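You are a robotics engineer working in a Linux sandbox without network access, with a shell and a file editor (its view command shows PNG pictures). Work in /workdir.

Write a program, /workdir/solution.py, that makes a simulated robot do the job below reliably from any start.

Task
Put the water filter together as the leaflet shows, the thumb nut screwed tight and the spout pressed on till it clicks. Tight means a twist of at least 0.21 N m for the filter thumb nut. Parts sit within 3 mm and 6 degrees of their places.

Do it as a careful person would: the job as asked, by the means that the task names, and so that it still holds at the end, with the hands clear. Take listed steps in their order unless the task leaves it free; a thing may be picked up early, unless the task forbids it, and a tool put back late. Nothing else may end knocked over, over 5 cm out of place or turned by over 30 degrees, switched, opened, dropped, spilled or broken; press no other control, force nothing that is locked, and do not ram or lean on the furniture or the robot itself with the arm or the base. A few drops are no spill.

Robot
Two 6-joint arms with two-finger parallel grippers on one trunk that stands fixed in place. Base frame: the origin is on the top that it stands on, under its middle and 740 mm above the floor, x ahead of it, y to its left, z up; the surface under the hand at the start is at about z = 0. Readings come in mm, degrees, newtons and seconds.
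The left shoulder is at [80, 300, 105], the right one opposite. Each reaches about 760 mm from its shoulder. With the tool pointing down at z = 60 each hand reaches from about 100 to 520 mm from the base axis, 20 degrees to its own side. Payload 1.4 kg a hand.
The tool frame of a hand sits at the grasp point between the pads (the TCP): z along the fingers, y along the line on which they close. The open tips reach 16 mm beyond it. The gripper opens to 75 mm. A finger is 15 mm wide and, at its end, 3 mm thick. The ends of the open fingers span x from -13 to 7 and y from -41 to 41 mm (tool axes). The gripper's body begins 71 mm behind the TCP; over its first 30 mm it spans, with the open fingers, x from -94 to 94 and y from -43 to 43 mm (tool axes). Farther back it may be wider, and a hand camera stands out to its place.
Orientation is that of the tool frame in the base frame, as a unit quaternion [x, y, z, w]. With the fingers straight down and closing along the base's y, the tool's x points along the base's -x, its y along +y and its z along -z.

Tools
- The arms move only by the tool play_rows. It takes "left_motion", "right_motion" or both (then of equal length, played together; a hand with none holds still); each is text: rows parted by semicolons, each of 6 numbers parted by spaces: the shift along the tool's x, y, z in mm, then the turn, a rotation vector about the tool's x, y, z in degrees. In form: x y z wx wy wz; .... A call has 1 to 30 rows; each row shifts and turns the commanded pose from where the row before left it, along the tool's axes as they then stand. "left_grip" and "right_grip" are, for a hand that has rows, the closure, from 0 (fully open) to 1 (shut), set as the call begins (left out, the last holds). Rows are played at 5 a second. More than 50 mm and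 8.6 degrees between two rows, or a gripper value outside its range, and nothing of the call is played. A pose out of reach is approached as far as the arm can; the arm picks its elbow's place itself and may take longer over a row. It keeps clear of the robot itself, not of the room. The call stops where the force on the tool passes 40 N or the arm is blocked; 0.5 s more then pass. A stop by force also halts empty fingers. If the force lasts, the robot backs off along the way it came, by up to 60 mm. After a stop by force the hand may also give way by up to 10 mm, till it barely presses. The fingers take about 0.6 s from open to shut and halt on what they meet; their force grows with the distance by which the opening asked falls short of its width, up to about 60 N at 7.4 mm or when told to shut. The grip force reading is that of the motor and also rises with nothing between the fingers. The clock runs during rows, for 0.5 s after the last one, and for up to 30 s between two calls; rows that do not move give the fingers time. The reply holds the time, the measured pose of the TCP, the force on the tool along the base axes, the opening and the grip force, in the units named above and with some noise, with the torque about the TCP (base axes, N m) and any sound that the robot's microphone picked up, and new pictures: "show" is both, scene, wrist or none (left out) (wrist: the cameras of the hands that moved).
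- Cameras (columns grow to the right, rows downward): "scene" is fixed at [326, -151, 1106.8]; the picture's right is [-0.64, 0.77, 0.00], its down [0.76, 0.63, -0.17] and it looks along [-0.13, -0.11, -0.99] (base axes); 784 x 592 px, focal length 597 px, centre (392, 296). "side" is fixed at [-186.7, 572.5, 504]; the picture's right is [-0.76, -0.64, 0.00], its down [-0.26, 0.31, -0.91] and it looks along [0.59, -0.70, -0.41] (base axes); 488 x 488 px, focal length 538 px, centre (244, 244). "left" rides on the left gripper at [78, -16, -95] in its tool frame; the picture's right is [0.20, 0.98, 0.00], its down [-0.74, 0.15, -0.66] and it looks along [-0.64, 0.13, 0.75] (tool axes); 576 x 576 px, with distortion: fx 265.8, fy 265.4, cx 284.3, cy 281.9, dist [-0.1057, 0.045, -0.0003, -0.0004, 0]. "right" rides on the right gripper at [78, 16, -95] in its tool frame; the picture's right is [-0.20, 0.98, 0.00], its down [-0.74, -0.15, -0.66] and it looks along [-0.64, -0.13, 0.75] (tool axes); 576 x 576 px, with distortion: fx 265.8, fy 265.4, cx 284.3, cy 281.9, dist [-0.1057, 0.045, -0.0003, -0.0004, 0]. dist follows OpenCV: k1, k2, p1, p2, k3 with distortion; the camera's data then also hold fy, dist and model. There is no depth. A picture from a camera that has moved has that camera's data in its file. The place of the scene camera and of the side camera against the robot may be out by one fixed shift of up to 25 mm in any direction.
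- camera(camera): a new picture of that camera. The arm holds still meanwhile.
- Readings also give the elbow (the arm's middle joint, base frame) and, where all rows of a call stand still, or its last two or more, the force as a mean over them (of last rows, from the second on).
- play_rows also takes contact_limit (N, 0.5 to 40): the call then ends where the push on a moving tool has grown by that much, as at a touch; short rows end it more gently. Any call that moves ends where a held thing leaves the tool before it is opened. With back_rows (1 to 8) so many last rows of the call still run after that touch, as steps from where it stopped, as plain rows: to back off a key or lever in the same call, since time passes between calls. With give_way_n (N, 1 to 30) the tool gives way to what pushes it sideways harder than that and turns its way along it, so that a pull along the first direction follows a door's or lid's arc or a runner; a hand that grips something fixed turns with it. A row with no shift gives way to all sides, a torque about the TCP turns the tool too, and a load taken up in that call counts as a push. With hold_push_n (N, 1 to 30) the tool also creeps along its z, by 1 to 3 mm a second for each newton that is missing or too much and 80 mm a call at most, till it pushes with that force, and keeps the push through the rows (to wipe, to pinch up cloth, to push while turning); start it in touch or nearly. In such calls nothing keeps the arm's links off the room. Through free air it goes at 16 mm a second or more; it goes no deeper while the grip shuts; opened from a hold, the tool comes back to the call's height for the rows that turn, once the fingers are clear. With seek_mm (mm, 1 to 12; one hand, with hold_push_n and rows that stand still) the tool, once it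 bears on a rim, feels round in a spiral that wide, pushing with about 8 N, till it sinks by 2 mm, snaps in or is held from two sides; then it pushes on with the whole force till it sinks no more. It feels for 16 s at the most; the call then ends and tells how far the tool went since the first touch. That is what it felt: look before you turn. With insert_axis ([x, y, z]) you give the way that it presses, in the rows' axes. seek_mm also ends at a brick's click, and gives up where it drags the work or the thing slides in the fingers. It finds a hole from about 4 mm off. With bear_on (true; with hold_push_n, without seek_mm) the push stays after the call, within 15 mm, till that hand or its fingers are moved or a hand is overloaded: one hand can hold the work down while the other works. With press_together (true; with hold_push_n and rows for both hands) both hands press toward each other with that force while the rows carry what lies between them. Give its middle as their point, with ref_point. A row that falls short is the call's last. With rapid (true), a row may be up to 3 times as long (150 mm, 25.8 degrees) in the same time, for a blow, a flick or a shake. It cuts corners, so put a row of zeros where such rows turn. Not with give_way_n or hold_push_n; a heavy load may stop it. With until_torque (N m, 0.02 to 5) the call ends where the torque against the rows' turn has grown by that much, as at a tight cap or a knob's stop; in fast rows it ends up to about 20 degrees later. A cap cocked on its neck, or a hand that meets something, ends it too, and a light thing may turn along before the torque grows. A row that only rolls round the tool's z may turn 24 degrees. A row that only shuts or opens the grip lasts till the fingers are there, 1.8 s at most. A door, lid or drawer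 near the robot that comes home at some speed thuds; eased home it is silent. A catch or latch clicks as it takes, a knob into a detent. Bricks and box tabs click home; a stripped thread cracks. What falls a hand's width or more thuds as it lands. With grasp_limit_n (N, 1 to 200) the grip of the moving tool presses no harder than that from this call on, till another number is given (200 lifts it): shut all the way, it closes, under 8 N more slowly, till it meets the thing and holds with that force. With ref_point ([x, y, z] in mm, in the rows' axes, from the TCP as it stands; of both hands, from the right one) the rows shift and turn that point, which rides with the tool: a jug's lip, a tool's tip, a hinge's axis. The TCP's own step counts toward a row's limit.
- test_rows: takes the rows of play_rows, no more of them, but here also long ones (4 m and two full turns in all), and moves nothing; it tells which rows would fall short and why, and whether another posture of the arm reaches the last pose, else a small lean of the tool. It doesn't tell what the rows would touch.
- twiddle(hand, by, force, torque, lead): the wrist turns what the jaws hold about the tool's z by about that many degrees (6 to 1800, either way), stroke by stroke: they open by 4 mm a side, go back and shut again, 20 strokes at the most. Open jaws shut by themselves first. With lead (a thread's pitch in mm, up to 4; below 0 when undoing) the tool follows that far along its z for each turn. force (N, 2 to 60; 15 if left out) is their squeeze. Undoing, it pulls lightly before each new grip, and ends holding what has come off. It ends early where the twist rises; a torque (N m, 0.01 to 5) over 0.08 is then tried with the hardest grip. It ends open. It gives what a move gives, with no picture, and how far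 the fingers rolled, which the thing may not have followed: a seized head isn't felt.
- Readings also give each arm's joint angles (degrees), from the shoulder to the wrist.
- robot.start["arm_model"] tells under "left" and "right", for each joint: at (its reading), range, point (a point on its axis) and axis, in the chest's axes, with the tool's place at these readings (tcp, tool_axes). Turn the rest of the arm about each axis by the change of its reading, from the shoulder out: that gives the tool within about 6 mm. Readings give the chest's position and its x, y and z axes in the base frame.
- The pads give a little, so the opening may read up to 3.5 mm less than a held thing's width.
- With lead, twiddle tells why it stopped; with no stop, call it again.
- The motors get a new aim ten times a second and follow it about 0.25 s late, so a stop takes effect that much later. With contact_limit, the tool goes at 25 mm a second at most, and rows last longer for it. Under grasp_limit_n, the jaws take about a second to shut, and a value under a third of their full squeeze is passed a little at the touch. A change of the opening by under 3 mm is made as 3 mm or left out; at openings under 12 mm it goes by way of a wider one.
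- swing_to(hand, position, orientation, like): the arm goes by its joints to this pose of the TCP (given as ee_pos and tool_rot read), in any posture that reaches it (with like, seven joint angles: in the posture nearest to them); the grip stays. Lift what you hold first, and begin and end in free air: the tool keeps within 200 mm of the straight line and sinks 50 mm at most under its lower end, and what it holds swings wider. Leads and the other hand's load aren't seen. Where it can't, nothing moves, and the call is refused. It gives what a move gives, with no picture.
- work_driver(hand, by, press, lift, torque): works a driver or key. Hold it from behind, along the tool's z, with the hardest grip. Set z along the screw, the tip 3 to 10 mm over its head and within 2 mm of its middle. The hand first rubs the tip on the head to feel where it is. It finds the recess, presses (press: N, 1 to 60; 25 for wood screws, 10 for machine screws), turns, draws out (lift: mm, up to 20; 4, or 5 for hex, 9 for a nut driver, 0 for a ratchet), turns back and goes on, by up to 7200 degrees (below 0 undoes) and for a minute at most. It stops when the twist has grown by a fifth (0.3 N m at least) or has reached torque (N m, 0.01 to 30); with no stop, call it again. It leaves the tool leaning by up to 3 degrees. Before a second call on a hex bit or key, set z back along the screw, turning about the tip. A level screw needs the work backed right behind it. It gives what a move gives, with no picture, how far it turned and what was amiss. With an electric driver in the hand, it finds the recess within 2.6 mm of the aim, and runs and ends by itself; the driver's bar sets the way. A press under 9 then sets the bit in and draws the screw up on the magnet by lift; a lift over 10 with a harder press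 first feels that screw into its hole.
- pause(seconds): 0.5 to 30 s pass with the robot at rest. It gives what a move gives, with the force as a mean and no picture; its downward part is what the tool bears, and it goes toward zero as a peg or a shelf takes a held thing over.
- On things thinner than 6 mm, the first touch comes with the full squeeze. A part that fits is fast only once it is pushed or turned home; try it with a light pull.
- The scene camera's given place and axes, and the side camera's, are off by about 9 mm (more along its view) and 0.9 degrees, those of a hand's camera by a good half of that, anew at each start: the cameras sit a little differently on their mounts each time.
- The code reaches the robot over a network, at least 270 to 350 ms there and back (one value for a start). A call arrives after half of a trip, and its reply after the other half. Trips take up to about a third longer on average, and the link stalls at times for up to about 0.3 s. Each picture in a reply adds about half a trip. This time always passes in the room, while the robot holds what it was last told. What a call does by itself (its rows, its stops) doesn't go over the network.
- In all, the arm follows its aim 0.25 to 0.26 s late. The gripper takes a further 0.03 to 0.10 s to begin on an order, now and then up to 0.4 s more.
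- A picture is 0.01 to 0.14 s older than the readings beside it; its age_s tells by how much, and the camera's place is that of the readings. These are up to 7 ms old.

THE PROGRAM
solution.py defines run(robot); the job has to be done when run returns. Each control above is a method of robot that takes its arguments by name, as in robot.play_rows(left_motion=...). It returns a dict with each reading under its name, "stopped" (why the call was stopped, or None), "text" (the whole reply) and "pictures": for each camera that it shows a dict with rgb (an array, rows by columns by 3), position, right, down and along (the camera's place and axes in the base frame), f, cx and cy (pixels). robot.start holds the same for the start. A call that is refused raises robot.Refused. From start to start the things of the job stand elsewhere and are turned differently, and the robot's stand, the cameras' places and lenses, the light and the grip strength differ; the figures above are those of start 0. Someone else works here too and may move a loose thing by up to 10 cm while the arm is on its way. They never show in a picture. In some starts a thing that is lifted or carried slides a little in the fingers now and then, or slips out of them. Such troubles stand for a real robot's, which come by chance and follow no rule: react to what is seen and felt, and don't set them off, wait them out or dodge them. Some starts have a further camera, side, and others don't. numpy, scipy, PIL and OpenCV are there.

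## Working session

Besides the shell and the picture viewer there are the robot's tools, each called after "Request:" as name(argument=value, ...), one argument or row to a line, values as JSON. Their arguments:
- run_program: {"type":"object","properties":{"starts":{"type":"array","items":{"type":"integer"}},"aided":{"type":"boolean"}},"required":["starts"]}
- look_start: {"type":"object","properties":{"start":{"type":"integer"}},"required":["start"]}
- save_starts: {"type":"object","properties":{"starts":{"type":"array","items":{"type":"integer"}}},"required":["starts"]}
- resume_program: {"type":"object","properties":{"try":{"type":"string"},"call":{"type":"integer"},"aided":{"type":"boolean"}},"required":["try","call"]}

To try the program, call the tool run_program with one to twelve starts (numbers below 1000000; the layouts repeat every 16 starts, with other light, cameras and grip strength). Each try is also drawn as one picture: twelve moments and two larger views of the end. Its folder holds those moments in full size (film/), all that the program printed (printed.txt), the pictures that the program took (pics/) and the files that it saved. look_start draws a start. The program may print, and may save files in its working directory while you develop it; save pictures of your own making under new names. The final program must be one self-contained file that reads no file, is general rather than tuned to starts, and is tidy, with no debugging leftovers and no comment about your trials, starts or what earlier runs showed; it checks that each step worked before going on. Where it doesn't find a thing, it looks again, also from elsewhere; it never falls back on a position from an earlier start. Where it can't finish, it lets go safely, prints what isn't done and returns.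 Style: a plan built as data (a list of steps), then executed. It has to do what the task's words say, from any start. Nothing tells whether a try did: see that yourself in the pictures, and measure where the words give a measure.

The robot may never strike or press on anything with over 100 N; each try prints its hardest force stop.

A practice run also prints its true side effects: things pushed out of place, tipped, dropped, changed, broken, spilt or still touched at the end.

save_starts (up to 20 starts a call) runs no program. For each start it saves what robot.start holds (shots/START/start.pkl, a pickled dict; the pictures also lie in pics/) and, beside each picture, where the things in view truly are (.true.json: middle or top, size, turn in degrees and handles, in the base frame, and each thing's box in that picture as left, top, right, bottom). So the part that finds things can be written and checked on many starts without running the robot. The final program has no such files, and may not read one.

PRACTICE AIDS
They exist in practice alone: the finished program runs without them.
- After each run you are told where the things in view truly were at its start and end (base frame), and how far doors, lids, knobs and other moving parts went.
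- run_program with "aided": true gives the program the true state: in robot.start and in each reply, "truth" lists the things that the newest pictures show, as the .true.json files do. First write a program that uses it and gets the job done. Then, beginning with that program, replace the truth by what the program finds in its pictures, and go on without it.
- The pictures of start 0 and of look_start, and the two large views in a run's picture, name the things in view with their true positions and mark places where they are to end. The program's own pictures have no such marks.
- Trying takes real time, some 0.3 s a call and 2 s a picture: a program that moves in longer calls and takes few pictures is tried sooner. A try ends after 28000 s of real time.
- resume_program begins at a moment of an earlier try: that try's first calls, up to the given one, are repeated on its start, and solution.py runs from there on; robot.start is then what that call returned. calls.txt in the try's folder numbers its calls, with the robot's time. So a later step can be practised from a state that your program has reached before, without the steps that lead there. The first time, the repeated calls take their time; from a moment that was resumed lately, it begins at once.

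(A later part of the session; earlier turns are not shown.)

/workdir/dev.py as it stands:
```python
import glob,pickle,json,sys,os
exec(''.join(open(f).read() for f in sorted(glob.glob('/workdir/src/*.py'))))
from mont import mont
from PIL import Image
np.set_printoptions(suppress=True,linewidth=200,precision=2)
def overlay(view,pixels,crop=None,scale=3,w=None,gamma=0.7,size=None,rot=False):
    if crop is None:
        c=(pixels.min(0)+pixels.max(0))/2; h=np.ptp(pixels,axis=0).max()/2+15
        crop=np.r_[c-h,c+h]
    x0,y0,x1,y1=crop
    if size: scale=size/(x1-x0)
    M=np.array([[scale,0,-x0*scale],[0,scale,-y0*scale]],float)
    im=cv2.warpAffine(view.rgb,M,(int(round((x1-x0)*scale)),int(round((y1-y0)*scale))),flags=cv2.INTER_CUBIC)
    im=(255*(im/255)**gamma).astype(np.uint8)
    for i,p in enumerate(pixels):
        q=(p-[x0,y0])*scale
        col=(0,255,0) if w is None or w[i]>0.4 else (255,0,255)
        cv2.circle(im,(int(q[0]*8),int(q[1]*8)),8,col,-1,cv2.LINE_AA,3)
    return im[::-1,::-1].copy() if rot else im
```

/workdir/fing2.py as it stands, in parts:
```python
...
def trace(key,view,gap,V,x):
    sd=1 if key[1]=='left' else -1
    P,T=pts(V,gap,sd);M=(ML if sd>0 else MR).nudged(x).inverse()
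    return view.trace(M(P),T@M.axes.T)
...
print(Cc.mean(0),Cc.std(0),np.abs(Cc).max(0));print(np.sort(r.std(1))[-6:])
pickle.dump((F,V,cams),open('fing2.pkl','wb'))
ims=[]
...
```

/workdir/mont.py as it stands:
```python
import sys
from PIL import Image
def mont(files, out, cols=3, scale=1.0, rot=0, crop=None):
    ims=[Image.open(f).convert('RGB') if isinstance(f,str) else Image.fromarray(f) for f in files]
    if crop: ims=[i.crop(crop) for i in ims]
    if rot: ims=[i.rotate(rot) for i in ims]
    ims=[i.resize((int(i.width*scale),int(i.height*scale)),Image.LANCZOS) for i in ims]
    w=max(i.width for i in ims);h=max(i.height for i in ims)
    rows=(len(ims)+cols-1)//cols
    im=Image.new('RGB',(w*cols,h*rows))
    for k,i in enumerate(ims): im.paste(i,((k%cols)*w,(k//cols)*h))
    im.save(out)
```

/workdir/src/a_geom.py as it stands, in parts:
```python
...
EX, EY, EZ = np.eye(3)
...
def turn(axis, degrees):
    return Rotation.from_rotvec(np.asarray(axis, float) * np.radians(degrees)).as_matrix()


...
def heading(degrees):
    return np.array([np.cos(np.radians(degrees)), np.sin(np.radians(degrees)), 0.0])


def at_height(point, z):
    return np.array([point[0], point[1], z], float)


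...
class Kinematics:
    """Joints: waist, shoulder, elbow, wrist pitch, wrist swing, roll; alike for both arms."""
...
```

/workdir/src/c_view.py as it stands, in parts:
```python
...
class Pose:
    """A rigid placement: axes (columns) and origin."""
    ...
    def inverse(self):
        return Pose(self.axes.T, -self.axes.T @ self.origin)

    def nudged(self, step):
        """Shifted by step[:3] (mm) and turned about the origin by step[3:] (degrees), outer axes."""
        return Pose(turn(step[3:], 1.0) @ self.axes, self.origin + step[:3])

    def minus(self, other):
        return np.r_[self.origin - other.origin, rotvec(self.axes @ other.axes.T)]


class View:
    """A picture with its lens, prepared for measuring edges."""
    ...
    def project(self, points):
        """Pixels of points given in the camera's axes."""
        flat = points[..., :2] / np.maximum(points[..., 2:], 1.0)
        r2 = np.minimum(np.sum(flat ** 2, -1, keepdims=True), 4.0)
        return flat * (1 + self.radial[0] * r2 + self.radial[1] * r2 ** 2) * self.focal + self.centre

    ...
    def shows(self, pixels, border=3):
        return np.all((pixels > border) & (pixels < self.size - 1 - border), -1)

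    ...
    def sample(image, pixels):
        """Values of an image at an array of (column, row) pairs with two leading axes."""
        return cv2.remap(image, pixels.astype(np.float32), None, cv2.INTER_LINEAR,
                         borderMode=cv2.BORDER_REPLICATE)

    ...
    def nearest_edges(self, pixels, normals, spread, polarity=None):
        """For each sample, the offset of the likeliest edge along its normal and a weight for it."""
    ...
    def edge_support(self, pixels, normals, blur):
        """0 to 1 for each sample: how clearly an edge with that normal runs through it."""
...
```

View /workdir/v/a.png

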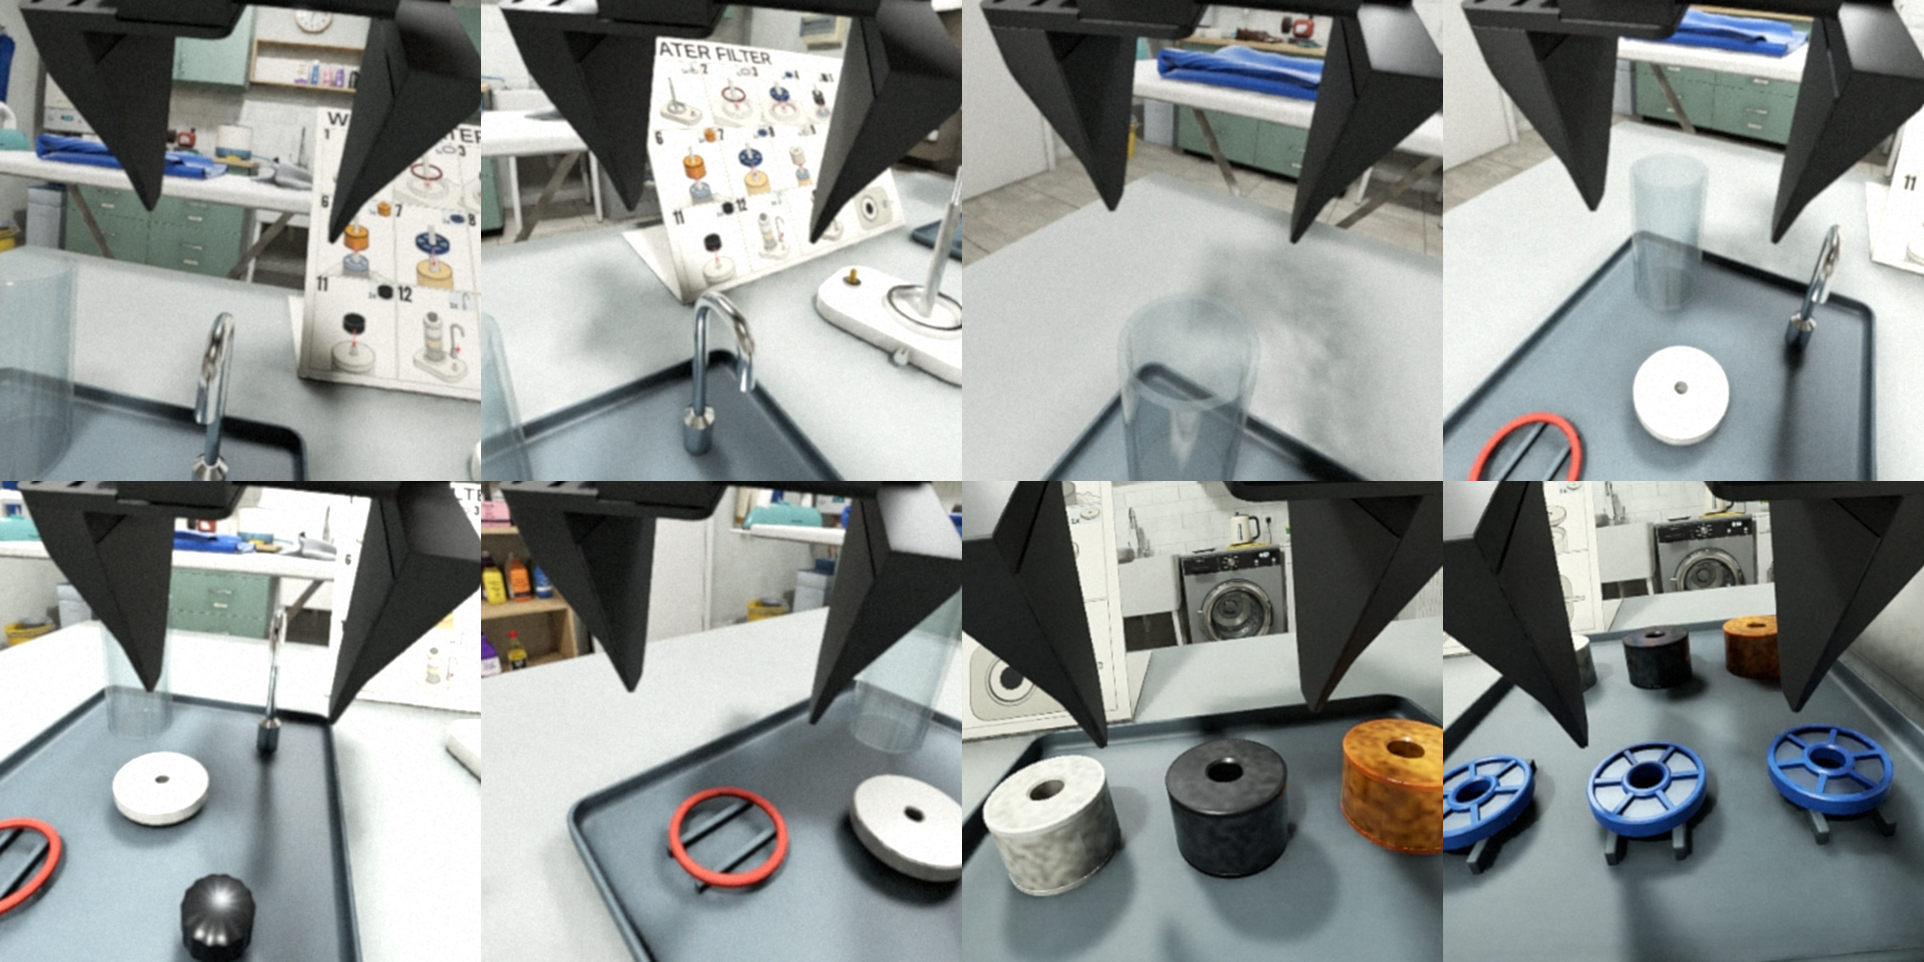

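```bash
cd /workdir && python3 - <<'EOF'
from dev import *
import collections
z=collections.defaultdict(set)
for s in range(32):
    for t in json.load(open(f'shots/{s}/pics/000_scene.true.json'))['things']:
        z[t['name']].add((tuple(t['foot_top_z']),tuple(t['size'])))
for k,v in z.items(): print(k,list(v)[:3],len(v))
L=pickle.load(open('runs/007_start7/log.pkl','rb'))
print([t for t in L[20]['truth'] if 'tray' in t['name'] or 'spout' in t['name'] or 'leaf' in t['name']])
ims=[pickle.load(open(f'shots/{s}/start.pkl','rb'))['pictures']['scene']['rgb'] for s in range(16,28)]
mont(ims,'v/a.png',cols=4,scale=0.6)
EOF
```

```text
Traceback (most recent call last):
  File "<stdin>", line 6, in <module>
KeyError: 'foot_top_z'
```

View /workdir/v/a.png

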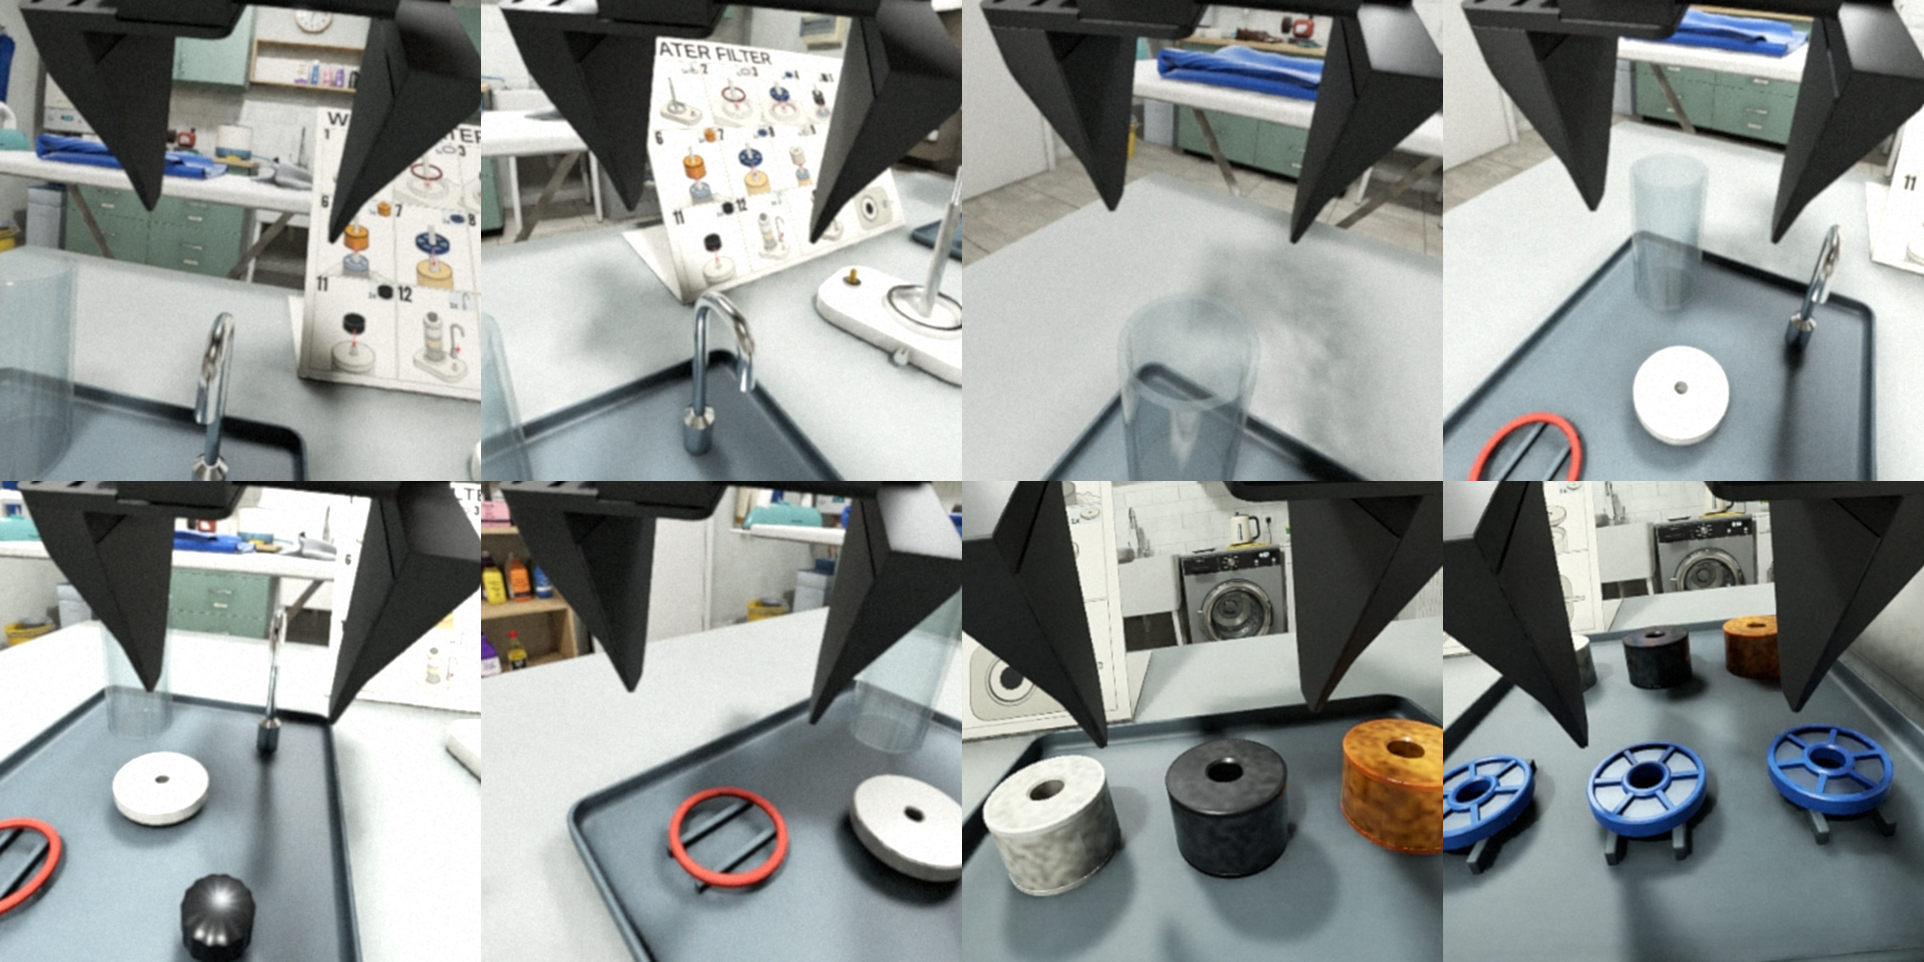

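```bash
cd /workdir && python3 - <<'EOF'
from dev import *
import collections
z=collections.defaultdict(set)
for s in range(32):
    for t in json.load(open(f'shots/{s}/pics/000_scene.true.json'))['things']:
        z[t['name']].add((tuple(t.get('foot_top_z',())),tuple(t['size'])))
for k,v in z.items(): print(k,list(v)[:2],len(v))
L=pickle.load(open('runs/007_start7/log.pkl','rb'))
print([t for t in L[20]['truth'] if 'tray' in t['name'] or 'spout' in t['name'] or 'leaf' in t['name']])
ims=[pickle.load(open(f'shots/{s}/start.pkl','rb'))['pictures']['scene']['rgb'] for s in range(16,25)]
mont(ims,'v/a.png',cols=3,scale=0.65)
EOF
```

```text
Traceback (most recent call last):
  File "<stdin>", line 6, in <module>
KeyError: 'size'
```

```bash
cd /workdir && python3 - <<'EOF'
from dev import *
import collections
z=collections.defaultdict(set)
for s in range(32):
    for t in json.load(open(f'shots/{s}/pics/000_scene.true.json'))['things']:
        z[t['name']].add((tuple(t.get('foot_top_z',())),tuple(t.get('size',()))))
for k,v in z.items(): print(k,list(v)[:2],len(v))
L=pickle.load(open('runs/007_start7/log.pkl','rb'))
print([t for t in L[20]['truth'] if 'tray' in t['name'] or 'spout' in t['name'] or 'leaf' in t['name']])
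ims=[pickle.load(open(f'shots/{s}/start.pkl','rb'))['pictures']['scene']['rgb'] for s in range(16,25)]
mont(ims,'v/a.png',cols=3,scale=0.65)
EOF
```

```text
filter base [((0.0, 164.0), (150.0, 100.0, 164.0))] 1
seal ring [((13.0, 17.0), (56.0, 56.0, 4.0))] 1
strainer disc [((13.0, 20.0), (44.0, 44.0, 7.0))] 1
carbon cartridge [((6.0, 36.0), (44.0, 44.0, 30.0))] 1
resin cartridge [((6.0, 36.0), (44.0, 44.0, 30.0))] 1
mineral cartridge [((6.0, 36.0), (44.0, 44.0, 30.0))] 1
filter sleeve [((6.0, 122.0), (56.0, 56.0, 116.0))] 1
filter lid [((6.0, 22.0), (59.0, 59.0, 16.0))] 1
filter thumb nut [((6.0, 26.0), (32.0, 30.0, 20.0))] 1
filter spout [((6.0, 126.0), (53.0, 17.0, 120.0))] 1
cartridge tray [((0.0, 18.0), (230.0, 270.0, 18.0))] 1
small washing tub [((0.0, 90.0), (190.0, 300.0, 90.0))] 1
small yellow t-shirt [((), ())] 1
housing tray [((0.0, 20.0), (230.0, 270.0, 20.0))] 1
filter leaflet [((0.0, 265.0), (420.0, 193.0, 265.0))] 1
[{'name': 'filter spout', 'centre': [366.0, 315.0, 66.0], 'size': [53.0, 17.0, 120.0], 'yaw': 174.0, 'tilt': 0, 'foot_top_z': [6.0, 126.0]}, {'name': 'cartridge tray', 'centre': [330.0, -240.0, 9.0], 'size': [230.0, 270.0, 18.0], 'yaw': -90.0, 'tilt': 0, 'foot_top_z': [0.0, 18.0]}, {'name': 'housing tray', 'centre': [311.0, 382.0, 10.0], 'size': [230.0, 270.0, 20.0], 'yaw': -96.0, 'tilt': 0, 'foot_top_z': [0.0, 20.0]}]
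```

View /workdir/v/a.png

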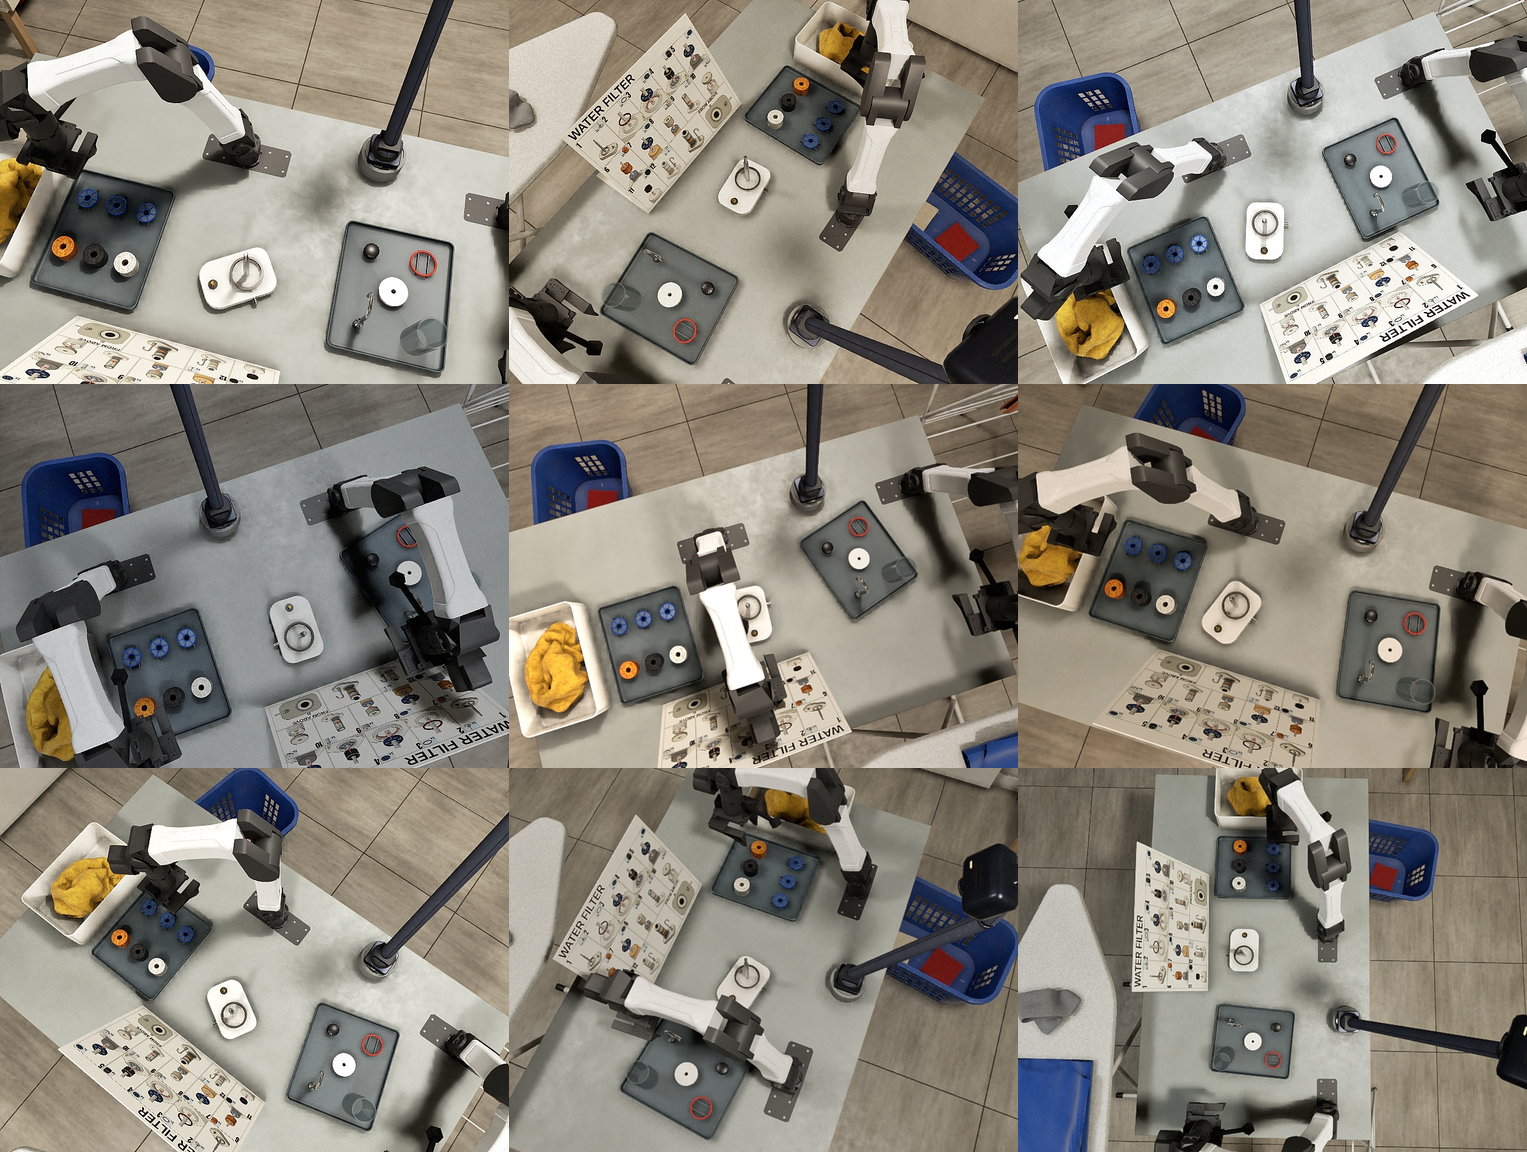

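```bash
cd /workdir && cat > src/d_shapes.py <<'EOF'
# ---------------------------------------------------------------- shapes

class Shape:
    """Edges of a thing as short pieces, and the upright tubes that it fills.

    A piece with a radius is the outline of a round bar; a sharp one shows where one of
    its two faces is turned to the camera.
    """

    def __init__(self, height, radius):
        self.height, self.radius = height, radius
        self.pieces = np.zeros((0, 13))
        self.tubes = []

    def curve(self, points, radius=0.0, faces=None):
        points = np.asarray(points, float)
        half = np.diff(points, axis=0) / 2.0
        outward = np.cross(half, EZ) / np.linalg.norm(half, axis=1, keepdims=True)
        normals = {"up": EZ + 0 * half, "down": -EZ + 0 * half, "out": outward, "in": -outward, "any": 0 * half}
        first, second = (faces or "any any").split()
        for signed in (radius, -radius) if radius else (0.0,):
            rows = np.c_[points[:-1] + half, half, np.full(len(half), signed), normals[first], normals[second]]
            self.pieces = np.vstack([self.pieces, rows])
        return self

    def circle(self, radius, z, faces=None, x=0.0, bar=0.0):
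        count = int(np.clip(radius * 1.3, 10, 36))
        return self.curve([heading(a) * radius / np.cos(np.pi / count) + [x, 0.0, z]
                           for a in np.linspace(0.0, 360.0, count + 1)], bar, faces)

    def bar(self, radius, low, high, x=0.0):
        count = max(int((high - low) / 6.0 + 0.5), 1)
        return self.curve([[x, 0.0, z] for z in np.linspace(low, high, count + 1)], radius)

    def post(self, radius, low, high, x=0.0, bore=0.0, foot="out down"):
        self.bar(radius, low, high, x).circle(radius, high, "up out", x)
        if foot:
            self.circle(radius, low, foot, x)
        if bore:
            self.circle(bore, high, "up up", x)
        self.tubes.append((x, bore, radius, low, high))
        return self

    def oblong(self, length, width, corner, z, faces, x=0.0, step=8.0):
        """A rectangle with round corners."""
        points = []
        for k, (sx, sy) in enumerate([(1, 1), (-1, 1), (-1, -1), (1, -1)]):
            centre = np.array([x + sx * (length / 2 - corner), sy * (width / 2 - corner), z])
            points += [centre + corner * heading(90 * k + a) for a in np.linspace(0, 90, 6)]
            side = (width if k % 2 else length) - 2 * corner
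            shares = np.linspace(0, side, int(side / step) + 1)[1:-1]
            points += list(points[-1] + np.outer(shares, heading(90 * k + 180)))
        return self.curve(points + points[:1], 0.0, faces)

    def facing(self, eyes):
        """Edge points and whether they show, for eyes given in the shape's own axes."""
        middle, half, radius = self.pieces[:, :3], self.pieces[:, 3:6], self.pieces[:, 6:7]
        sight = eyes[..., None, :] - middle
        sight = sight / np.linalg.norm(sight, axis=-1, keepdims=True)
        across = np.cross(half, sight)
        breadth = np.linalg.norm(across, axis=-1, keepdims=True)
        turned = np.maximum(np.sum(sight * self.pieces[:, 7:10], -1), np.sum(sight * self.pieces[:, 10:], -1))
        plain = ~self.pieces[:, 7:].any(1)
        slanted = breadth[..., 0] > 0.25 * np.linalg.norm(half, axis=1)
        return middle + radius * across / (breadth + 1e-9), (plain | (turned > 0.08)) & slanted

    def hides(self, eye, points, slack):
        """Which of the points, given in the shape's own axes, lie behind its tubes."""
        hidden = np.zeros(len(points), bool)
        ray = eye - points
        ray[:, 2] += 1e-9
        for x, inner, outer, low, high in self.tubes:
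            ends = np.sort((np.array([[low - slack], [high + slack]]) - points[:, 2]) / ray[:, 2], axis=0)
            ends = np.clip(ends, 0.0, 1.0)
            flat = points[:, :2] - [x, 0.0]
            nearest = np.clip(-np.sum(flat * ray[:, :2], 1) / np.sum(ray[:, :2] ** 2, 1), *ends)
            reach = [np.linalg.norm(flat + t[:, None] * ray[:, :2], axis=1) for t in (*ends, nearest)]
            hidden |= (ends[1] > ends[0]) & (reach[2] < outer + slack) & (np.maximum(*reach[:2]) > inner - slack)
        return hidden


EOF
cat > dims.py <<'EOF'
from dev import *
D=dict(pl=150,pw=100,pc=28,ph=22,plb=150,pwb=100,rx=20,co=34,ci=29.5,ch=30,rr=5.5,rs=140,tr=4,rh=164,nx=68,nr=3.2,nh=38,wr=9,wh=23,
       tl=230,tw=270,tc=14,th=18,tlb=226,twb=266,hl=230,hw=270,hh=20,hlb=226,hwb=266,
       cr=22,cb=6.5,dr=22,db=6.5,di=19,dh=9,lr=29.5,lb=4.5,ll=6,gr=26,gb=2,sr=28,ur=15.5,uh=16,
       fr=8.5,fh=18,sb=4,sa=20,sd=80,sx=18,ft=24)
def shapes(D):
    g=type('D',(),D)
    S={}
    b=Shape(164,100).oblong(g.pl,g.pw,g.pc,g.ph,'up out',g.rx).oblong(g.plb,g.pwb,g.pc,0,'out out',g.rx)
    b.post(g.co,g.ph,g.ch,bore=g.ci,foot='out out').post(g.rr,g.ph+8,g.rs,foot=None).post(g.tr,g.rs,g.rh,foot=None)
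    b.post(g.nr,g.wh+2,g.nh,g.nx,foot=None).circle(g.wr,g.wh,'up up',g.nx)
    S['filter base']=b
    S['cartridge tray']=Shape(18,180).oblong(g.tl,g.tw,g.tc,g.th,'in in',step=12).oblong(g.tlb,g.twb,g.tc,0,'out out',step=12)
    S['housing tray']=Shape(20,180).oblong(g.hl,g.hw,g.tc,g.hh,'in in',step=12).oblong(g.hlb,g.hwb,g.tc,0,'out out',step=12)
    for n in ('carbon','resin','mineral'): S[n+' cartridge']=Shape(30,22).post(g.cr,0,30,bore=g.cb)
    S['strainer disc']=Shape(7,22).post(g.dr,0,7,bore=g.db).circle(g.di,7,'up up')
    S['filter lid']=Shape(16,30).post(g.lr,g.ll,16,bore=g.lb)
    S['seal ring']=Shape(4,28).circle(g.gr,2,bar=g.gb)
    s=Shape(116,28).post(g.sr,0,116,foot='any any');s.tubes=[];S['filter sleeve']=s
    S['filter thumb nut']=Shape(20,16).post(g.ur,0,g.uh)
    top=120-g.sb-g.sa
    sp=Shape(120,45).post(g.fr,0,g.fh).bar(g.sb,g.ft,top)
    sp.curve([[g.sa-g.sa*np.cos(a),0,top+g.sa*np.sin(a)] for a in np.linspace(0,np.pi,11)],g.sb)
    sp.curve([[2*g.sa,0,z] for z in np.linspace(top,g.sd,4)],g.sb)
    S['filter spout']=sp
    return S
def place(t,D):
    R=turn(EZ,t['yaw']);o=at_height(t['centre'],t['foot_top_z'][0])
    if t['name']=='filter base': o=o-R@[D['rx'],0,0]
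    if t['name']=='filter spout': o=o-R@[D['sx'],0,0]
    return Pose(R,o)
from fingm import *
EOF
cat > fingm.py <<'EOF'
from dev import *
u,_,vt=np.linalg.svd(np.array([[0.203,-0.7385,-0.643],[0.9792,0.153,0.1334],[0,-0.6567,0.7541]]))
ML=Pose(u@vt,[77.7,-16.15,-95.05])
Sy=np.diag([1.,-1,1]);Sx=np.diag([-1.,1,1])
MR=Pose(Sy@ML.axes@Sx,Sy@ML.origin)
F,V,cams=pickle.load(open('fing2.pkl','rb'))
N=[24,6,18,4,20,3,8,14,6]
seg=np.repeat(np.arange(len(N)),N);tt=np.concatenate([(np.arange(n)+.5)/n for n in N])
def fpts(gap,side):
    P=V[seg,0]+(V[seg,1]-V[seg,0])*tt[:,None]; P=P+np.outer(F[seg]*gap/2,EY)
    T=V[seg,1]-V[seg,0];T=T/np.linalg.norm(T,axis=1)[:,None]
    return (P,T) if side>0 else (P@Sy,-T@Sy)
def mount(view,side,gap=75):
    M0=ML if side>0 else MR
    g=np.array([(a,b,c) for a in np.arange(-12,13,1.5) for b in np.arange(-12,13,1.5) for c in np.arange(-20,21,2)])
    P,T=fpts(gap,side);Mi=M0.inverse()
    px,n=view.trace(Mi(P)[None]-g[:,None],(T@Mi.axes.T)[None])
    lum=view.tones[...,0]
    sc=np.tanh((view.sample(lum,px+3*n)-view.sample(lum,px-3*n))/25).mean(1)
    x=np.r_[M0.axes@g[sc.argmax()],0,0,0]
    def tr(x):
        M=M0.nudged(x).inverse();return view.trace(M(P),T@M.axes.T)
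    for spread in (2,1.5,1,0.7):
        px,n=tr(x);off,w=view.nearest_edges(px,n,spread,np.ones(len(px)));t=px+off[:,None]*n
        x=least_squares(lambda x:np.r_[np.sum((tr(x)[0]-t)*n,1)*np.sqrt(w)/.7,x/[4,4,4,.3,.3,.3]],x,loss='soft_l1').x
    return M0.nudged(x)
def hand_mask(view,M,side,gap):
    m=np.zeros(view.rgb.shape[:2],np.uint8);Mi=M.inverse()
    for f in (-1,1):
        P=np.array([[-5,0,17],[5,0,17],[5,3.5,17],[-5,3.5,17],[6,9,-12],[6,26,-53],[6,27,-72],[-60,0,-42],[-60,25,-72],[-75,0,-72],[6,0,-72]],float)
        tip=P[[0,1,2,3,4,7,10]];root=P[4:]
        for Q in (tip,root):
            Q=Q*[1,f,1]+[0,f*gap/2,0]
            cv2.fillConvexPoly(m,cv2.convexHull(view.project(Mi(Q)).astype(np.int32)),1)
    Q=np.array([[x,y,z] for x in (-94,0) for y in (-60,-30,0,30,60) for z in (-68,-110)],float)
    cv2.fillConvexPoly(m,cv2.convexHull(view.project(Mi(Q)).astype(np.int32)),1)
    return cv2.dilate(m,np.ones((7,7),np.uint8))
EOF
cat > t1.py <<'EOF'
from dims import *
L=pickle.load(open('runs/007_start7/log.pkl','rb'))
l=[l for l in L if l['tag']=='base'][9]
v=View(l['pic']);M=mount(v,1);m=hand_mask(v,M,1,75)
im=v.rgb.copy();im[m>0,0]=160
l=[l for l in L if l['tag']=='gap'][2];v=View(l['pic']);m=hand_mask(v,M,1,l['gap']);im2=v.rgb.copy();im2[m>0,0]=160
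mont([im,im2],'v/a.png',cols=2,rot=180)
EOF
python3 t1.py
```

```text
(no output)
```

View /workdir/v/a.png

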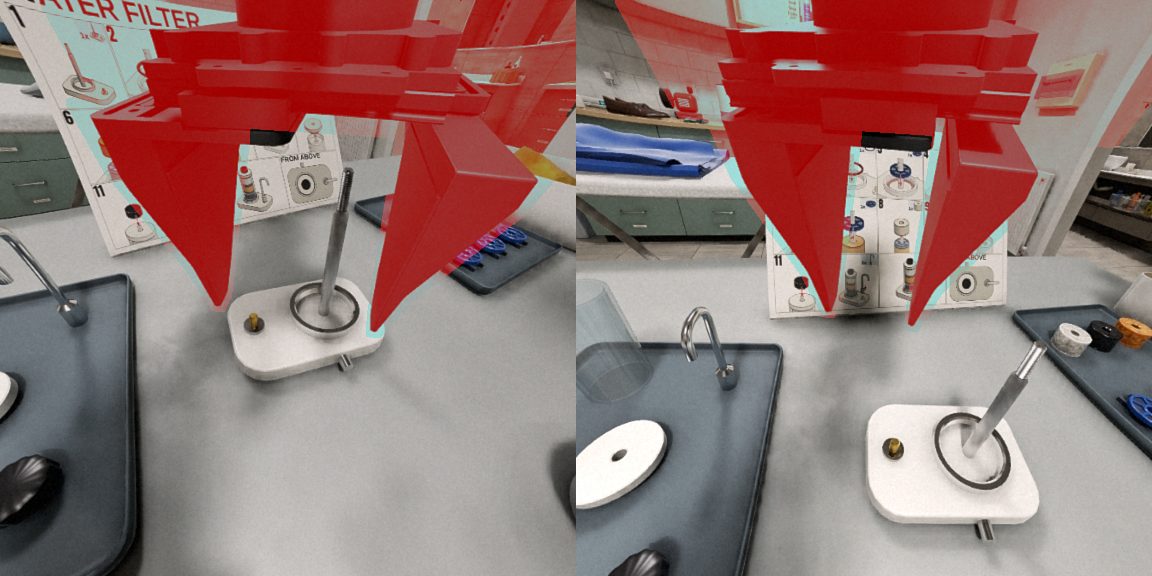

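```bash
cd /workdir && sed -i 's/for z in (-68,-110)/for z in (-62,-110)/' fingm.py && cat > bund.py <<'EOF'
from dims import *
def load():
    out=[]
    for run in ('007_start7','007_start9','007_start0','005_start15'):
        L=pickle.load(open(f'runs/{run}/log.pkl','rb'))
        Ms={}
        for h,sd in (('left',1),('right',-1)):
            l=[l for l in L if l['arm']==h and l.get('gap',75)>73][0]
            Ms[h]=mount(View(l['pic']),sd)
        known={}
        for l in L:
            for t in l['truth']:
                if 'foot_top_z' in t: known.setdefault((t['name'],round(t['centre'][1]/60) if 'disc' in t['name'] else 0),t)
        for i,l in enumerate(L):
            for t in l['truth']:
                if 'foot_top_z' in t: known[(t['name'],round(t['centre'][1]/60) if 'disc' in t['name'] else 0)]=t
            if l['tag']=='gap' and l['gap']<73: continue
            sd=1 if l['arm']=='left' else -1
            v=View(l['pic']);M0=ML if sd>0 else MR
            tool=Pose(v.told.axes@M0.axes.T,l['p'])
            out.append(dict(run=run,i=i,side=sd,view=v,M=Ms[l['arm']],tool=tool,q=Kinematics(sd).inverse(tool.origin,tool.axes),cq=l.get('cq'),tag=l['tag'],
               truth=list(known.values()),mask=hand_mask(v,Ms[l['arm']],sd,75)))
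            del v.rgb; v.rgb=l['pic']['rgb']
    return out
def samples(d,cam,S,D,only=None):
    """visible world samples"""
    things=[(S[t['name']],place(t,D),t['name']) for t in d['truth'] if t['name'] in S and (only is None or t['name'] in only)]
    out=[]
    for k,(s,p,nm) in enumerate(things):
        P,ok=s.facing(p.inverse()(cam.origin))
        W=p(P);C=cam.inverse()(W);px=d['view'].project(C)
        ok=ok&(C[:,2]>20)&(np.linalg.norm(C[:,:2],axis=1)<1.6*C[:,2])&d['view'].shows(px)
        if not ok.any(): continue
        idx=np.flatnonzero(ok);ip=px[idx].astype(int);idx=idx[d['mask'][ip[:,1],ip[:,0]]==0]
        for s2,p2,_ in things:
            if len(idx) and s2.tubes:
                pi=p2.inverse();idx=idx[~s2.hides(pi(cam.origin),pi(W[idx]),-0.6 if s2 is s and p2 is p else 2.0)]
        if len(idx): out.append((k,idx,W[idx],s.pieces[idx,3:6]@p.axes.T,nm))
    return things,out
def coarse(d,cam,S,D,span=6):
    _,o=samples(d,cam,S,D)
    if not o: return cam,0
    W=np.vstack([a[2] for a in o])[::2];T=np.vstack([a[3] for a in o])[::2]
    rng=np.random.default_rng(0);best=np.zeros((1,6));v=d['view']
    for blur,sig,n in ((5,1,3000),(3,.35,2000),(2,.15,1500),(1,.06,1000)):
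        X=best[rng.integers(len(best),size=n)]+rng.normal(size=(n,6))*sig*np.array([1.5,1.5,1.5,.45,.45,.45])*span
        Rm=Rotation.from_rotvec(np.radians(X[:,3:])).as_matrix()@cam.axes
        C=np.einsum('nkj,nji->nki',W[None]-(cam.origin+X[:,:3])[:,None],Rm)
        px,nn=v.trace(C,np.einsum('kj,nji->nki',T,Rm))
        sc=(v.edge_support(px,nn,blur)*v.shows(px)).mean(1)
        best=X[np.argsort(-sc)[:12]]
    v.slopes={}
    return cam.nudged(best[0]),sc.max()
def rows(d,cam,S,D,spread):
    things,o=samples(d,cam,S,D)
    if not o: return None
    v=d['view'];W=np.vstack([a[2] for a in o]);T=np.vstack([a[3] for a in o])
    ci=cam.inverse();px,n=v.trace(ci(W),T@cam.axes)
    off,w=v.nearest_edges(px,n,spread)
    G=np.stack([np.sum((v.project(ci(W+0.01*e))-px)*n,1)/0.01 for e in np.eye(3)],1)
    J=-np.c_[G,np.cross(W-cam.origin,G)*np.pi/180]
    return dict(things=things,o=o,W=W,px=px,n=n,off=off,w=w,G=G,J=J)
def refine(d,cam,S,D,spreads=(3,2,1.5,1,1)):
    for sp in spreads:
        r=rows(d,cam,S,D,sp)
        if r is None: return cam,None
        x=np.zeros(6)
        for it in range(4):
            w=r['w']/(1+((r['off']-r['J']@x)/(0.7*sp))**2)
            H=r['J'].T@(r['J']*w[:,None])+np.diag(1/np.array([5,5,5,2,2,2.])**2)
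            x=np.linalg.solve(H,r['J'].T@(w*r['off']))
        cam=cam.nudged(x)
    r['H']=H
    return cam,r
def draw(d,r,**k):
    return overlay(d['view'],r['px'],(0,0,576,420),1.1,w=r['w']*(np.abs(r['off'])<1),rot=True,**k)
if __name__=='__main__':
    data=load();S=shapes(D);print(len(data))
    for d in data:
        cam,sc=coarse(d,d['tool']*d['M'],S,D)
        d['cam'],r=refine(d,cam,S,D);d['r']=r
        d['good']=0 if r is None else np.mean((r['w']>0.4)&(np.abs(r['off'])<1))
    for run in ('007_start7','007_start9'):
      for d in data[::3]:
        if d['run']==run:
            t=d['cam']*d['M'].inverse();q=Kinematics(d['side']).inverse(t.origin,t.axes)
            print(d['run'],d['i'],d['side'],d['tag'],'%.2f'%d['good'],t.minus(d['tool']),None if q is None else q-d['q'])
    pickle.dump([d['cam'].__dict__ for d in data],open('cams.pkl','wb'))
    mont([draw(data[i],data[i]['r']) for i in (7,13,25,33,41,60)],'v/a.png')
EOF
time python3 bund.py
```

```text
172
007_start7 0 1 gap 0.74 [-4.74 -3.46  2.27 -2.12 -0.41  1.16] [ 0.04 -1.62  0.94 -0.6  -1.39  1.57]
007_start7 13 -1 gap 0.86 [-3.24 -1.35 -2.36  0.14  1.41 -1.38] [-0.39  0.43  0.09  0.84 -0.37 -0.93]
007_start7 16 1 base 0.66 [-7.98 -5.17 -2.14 -2.18  0.28  1.12] [-1.16 -1.14  1.47 -0.59 -1.02  2.86]
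007_start7 19 1 base 0.73 [-4.34 -1.82  3.01 -1.58  0.63  0.78] [ 0.12 -1.08  0.7  -0.56 -1.47  1.15]
007_start7 22 1 base 0.73 [-8.32 -4.83  0.53 -2.01  0.45  0.78] [-1.22 -1.48  0.89 -0.48 -1.16  2.38]
007_start7 25 1 base 0.68 [-8.46 -2.31  3.04 -1.61  0.65 -0.28] [-1.52 -1.66 -0.05  1.06 -0.48  1.94]
007_start7 28 1 base 0.72 [-12.31  -2.94   2.19  -2.05   0.39  -0.52] [-5.24 -1.42 -0.02  1.15  2.39  4.48]
007_start7 31 -1 base 0.72 [ -0.8   -5.94 -10.33  -3.02  -0.32  -1.52] [ 0.87  0.66  0.43  1.47 -2.85 -0.6 ]
007_start7 34 -1 base 0.66 [  4.27  -4.51 -11.54  -2.3   -1.79  -1.12] [ 0.2   0.39  2.24 -1.35 -2.73 -1.11]
007_start7 37 -1 base 0.61 [  2.73 -13.59  -6.31  -2.97  -1.21  -1.72] [-0.16 -0.09  1.33  0.88 -2.8  -0.7 ]
007_start7 40 -1 base 0.71 [  0.86  -5.18 -10.26  -2.63  -0.88  -1.63] [ 0.71  0.12  1.78  0.08 -2.85 -1.1 ]
007_start7 43 -1 carbon 0.77 [-2.04 -0.4   0.32 -1.21  0.7  -1.44] [ 0.55  0.49 -0.69  1.36 -1.44 -1.74]
007_start7 46 -1 carbon 0.73 [-2.85 -1.71 -1.22 -1.37  0.99 -1.42] [ 0.49  0.39 -0.33  0.99 -1.71 -1.45]
007_start7 49 1 lid 0.69 [-3.68 -0.15  2.93 -2.19 -3.27  0.79] [ 2.45 -2.74  2.21 -1.61 -3.64 -0.42]
007_start7 52 1 lid 0.70 [-2.76 -1.61  2.54 -2.2  -3.03  0.56] [ 2.24 -2.89  1.79 -1.13 -3.43 -0.08]
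007_start7 55 1 lid 0.68 [-2.63  0.01  2.76 -2.32 -3.    0.87] [ 2.29 -2.36  1.66 -1.34 -3.49 -0.2 ]
007_start9 7 -1 gap 0.78 [-3.34  1.63 -2.06  1.36  1.52 -5.71] [-0.46  0.55 -0.08  1.04 -0.41 -5.36]
007_start9 15 -1 base 0.68 [-7.03 -3.14 -3.78  0.53  2.59 -5.06] [-0.66 -0.27  0.8   0.78 -0.63 -4.61]
007_start9 18 -1 base 0.80 [-0.92 -2.   -1.5   1.25  0.59 -5.39] [-0.86  0.37 -0.17  1.1  -0.29 -4.86]
007_start9 21 -1 base 0.67 [-5.05 -2.33 -7.8   3.66  1.44 -4.28] [-6.03 -1.6   1.7   0.56  3.83 -1.8 ]
007_start9 24 -1 base 0.64 [-5.83 -3.08 -1.87 -0.39  1.51 -5.32] [-0.92  0.19  0.36  0.55 -0.8  -4.36]
007_start9 27 -1 base 0.74 [-0.34 -4.17 -1.73  2.06  1.04 -5.  ] [-2.38 -0.5   0.44  0.6   0.59 -3.5 ]
007_start9 30 1 base 0.77 [-6.67 -6.12 11.2  -1.24 -3.42  1.18] [-2.29 -1.22  0.69 -1.96  4.32  0.5 ]
007_start9 33 1 base 0.72 [ -6.35 -12.7    4.76  -1.37  -3.9   -0.39] [-2.36 -0.75  0.81 -2.84  3.56  0.68]
007_start9 36 -1 carbon 0.65 [ 2.17  6.84  1.65  1.37  0.27 -4.81] [ 0.64  1.93 -3.23  3.49 -0.35 -5.74]
007_start9 39 -1 carbon 0.79 [ 1.93  6.61  0.62  1.41  0.98 -5.44] [ 0.41  0.93 -1.16  1.81 -0.05 -5.88]
007_start9 42 -1 carbon 0.69 [ 2.58  5.59 -1.12  2.78 -0.14 -5.38] [ 0.08  1.27 -1.47  2.26  0.51 -5.99]
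007_start9 45 1 lid 0.67 [ -6.03 -10.05   6.37  -0.47  -4.73  -0.01] [-4.84 -1.7   0.66 -1.48  4.88  3.46]
007_start9 48 1 lid 0.48 [-1.95 -6.15  7.27 -3.75 -3.54  0.3 ] [-1.66 -4.2   2.98 -3.94  1.23  1.55]
real	1m43.643s
user	1m40.895s
sys	0m4.055s
```

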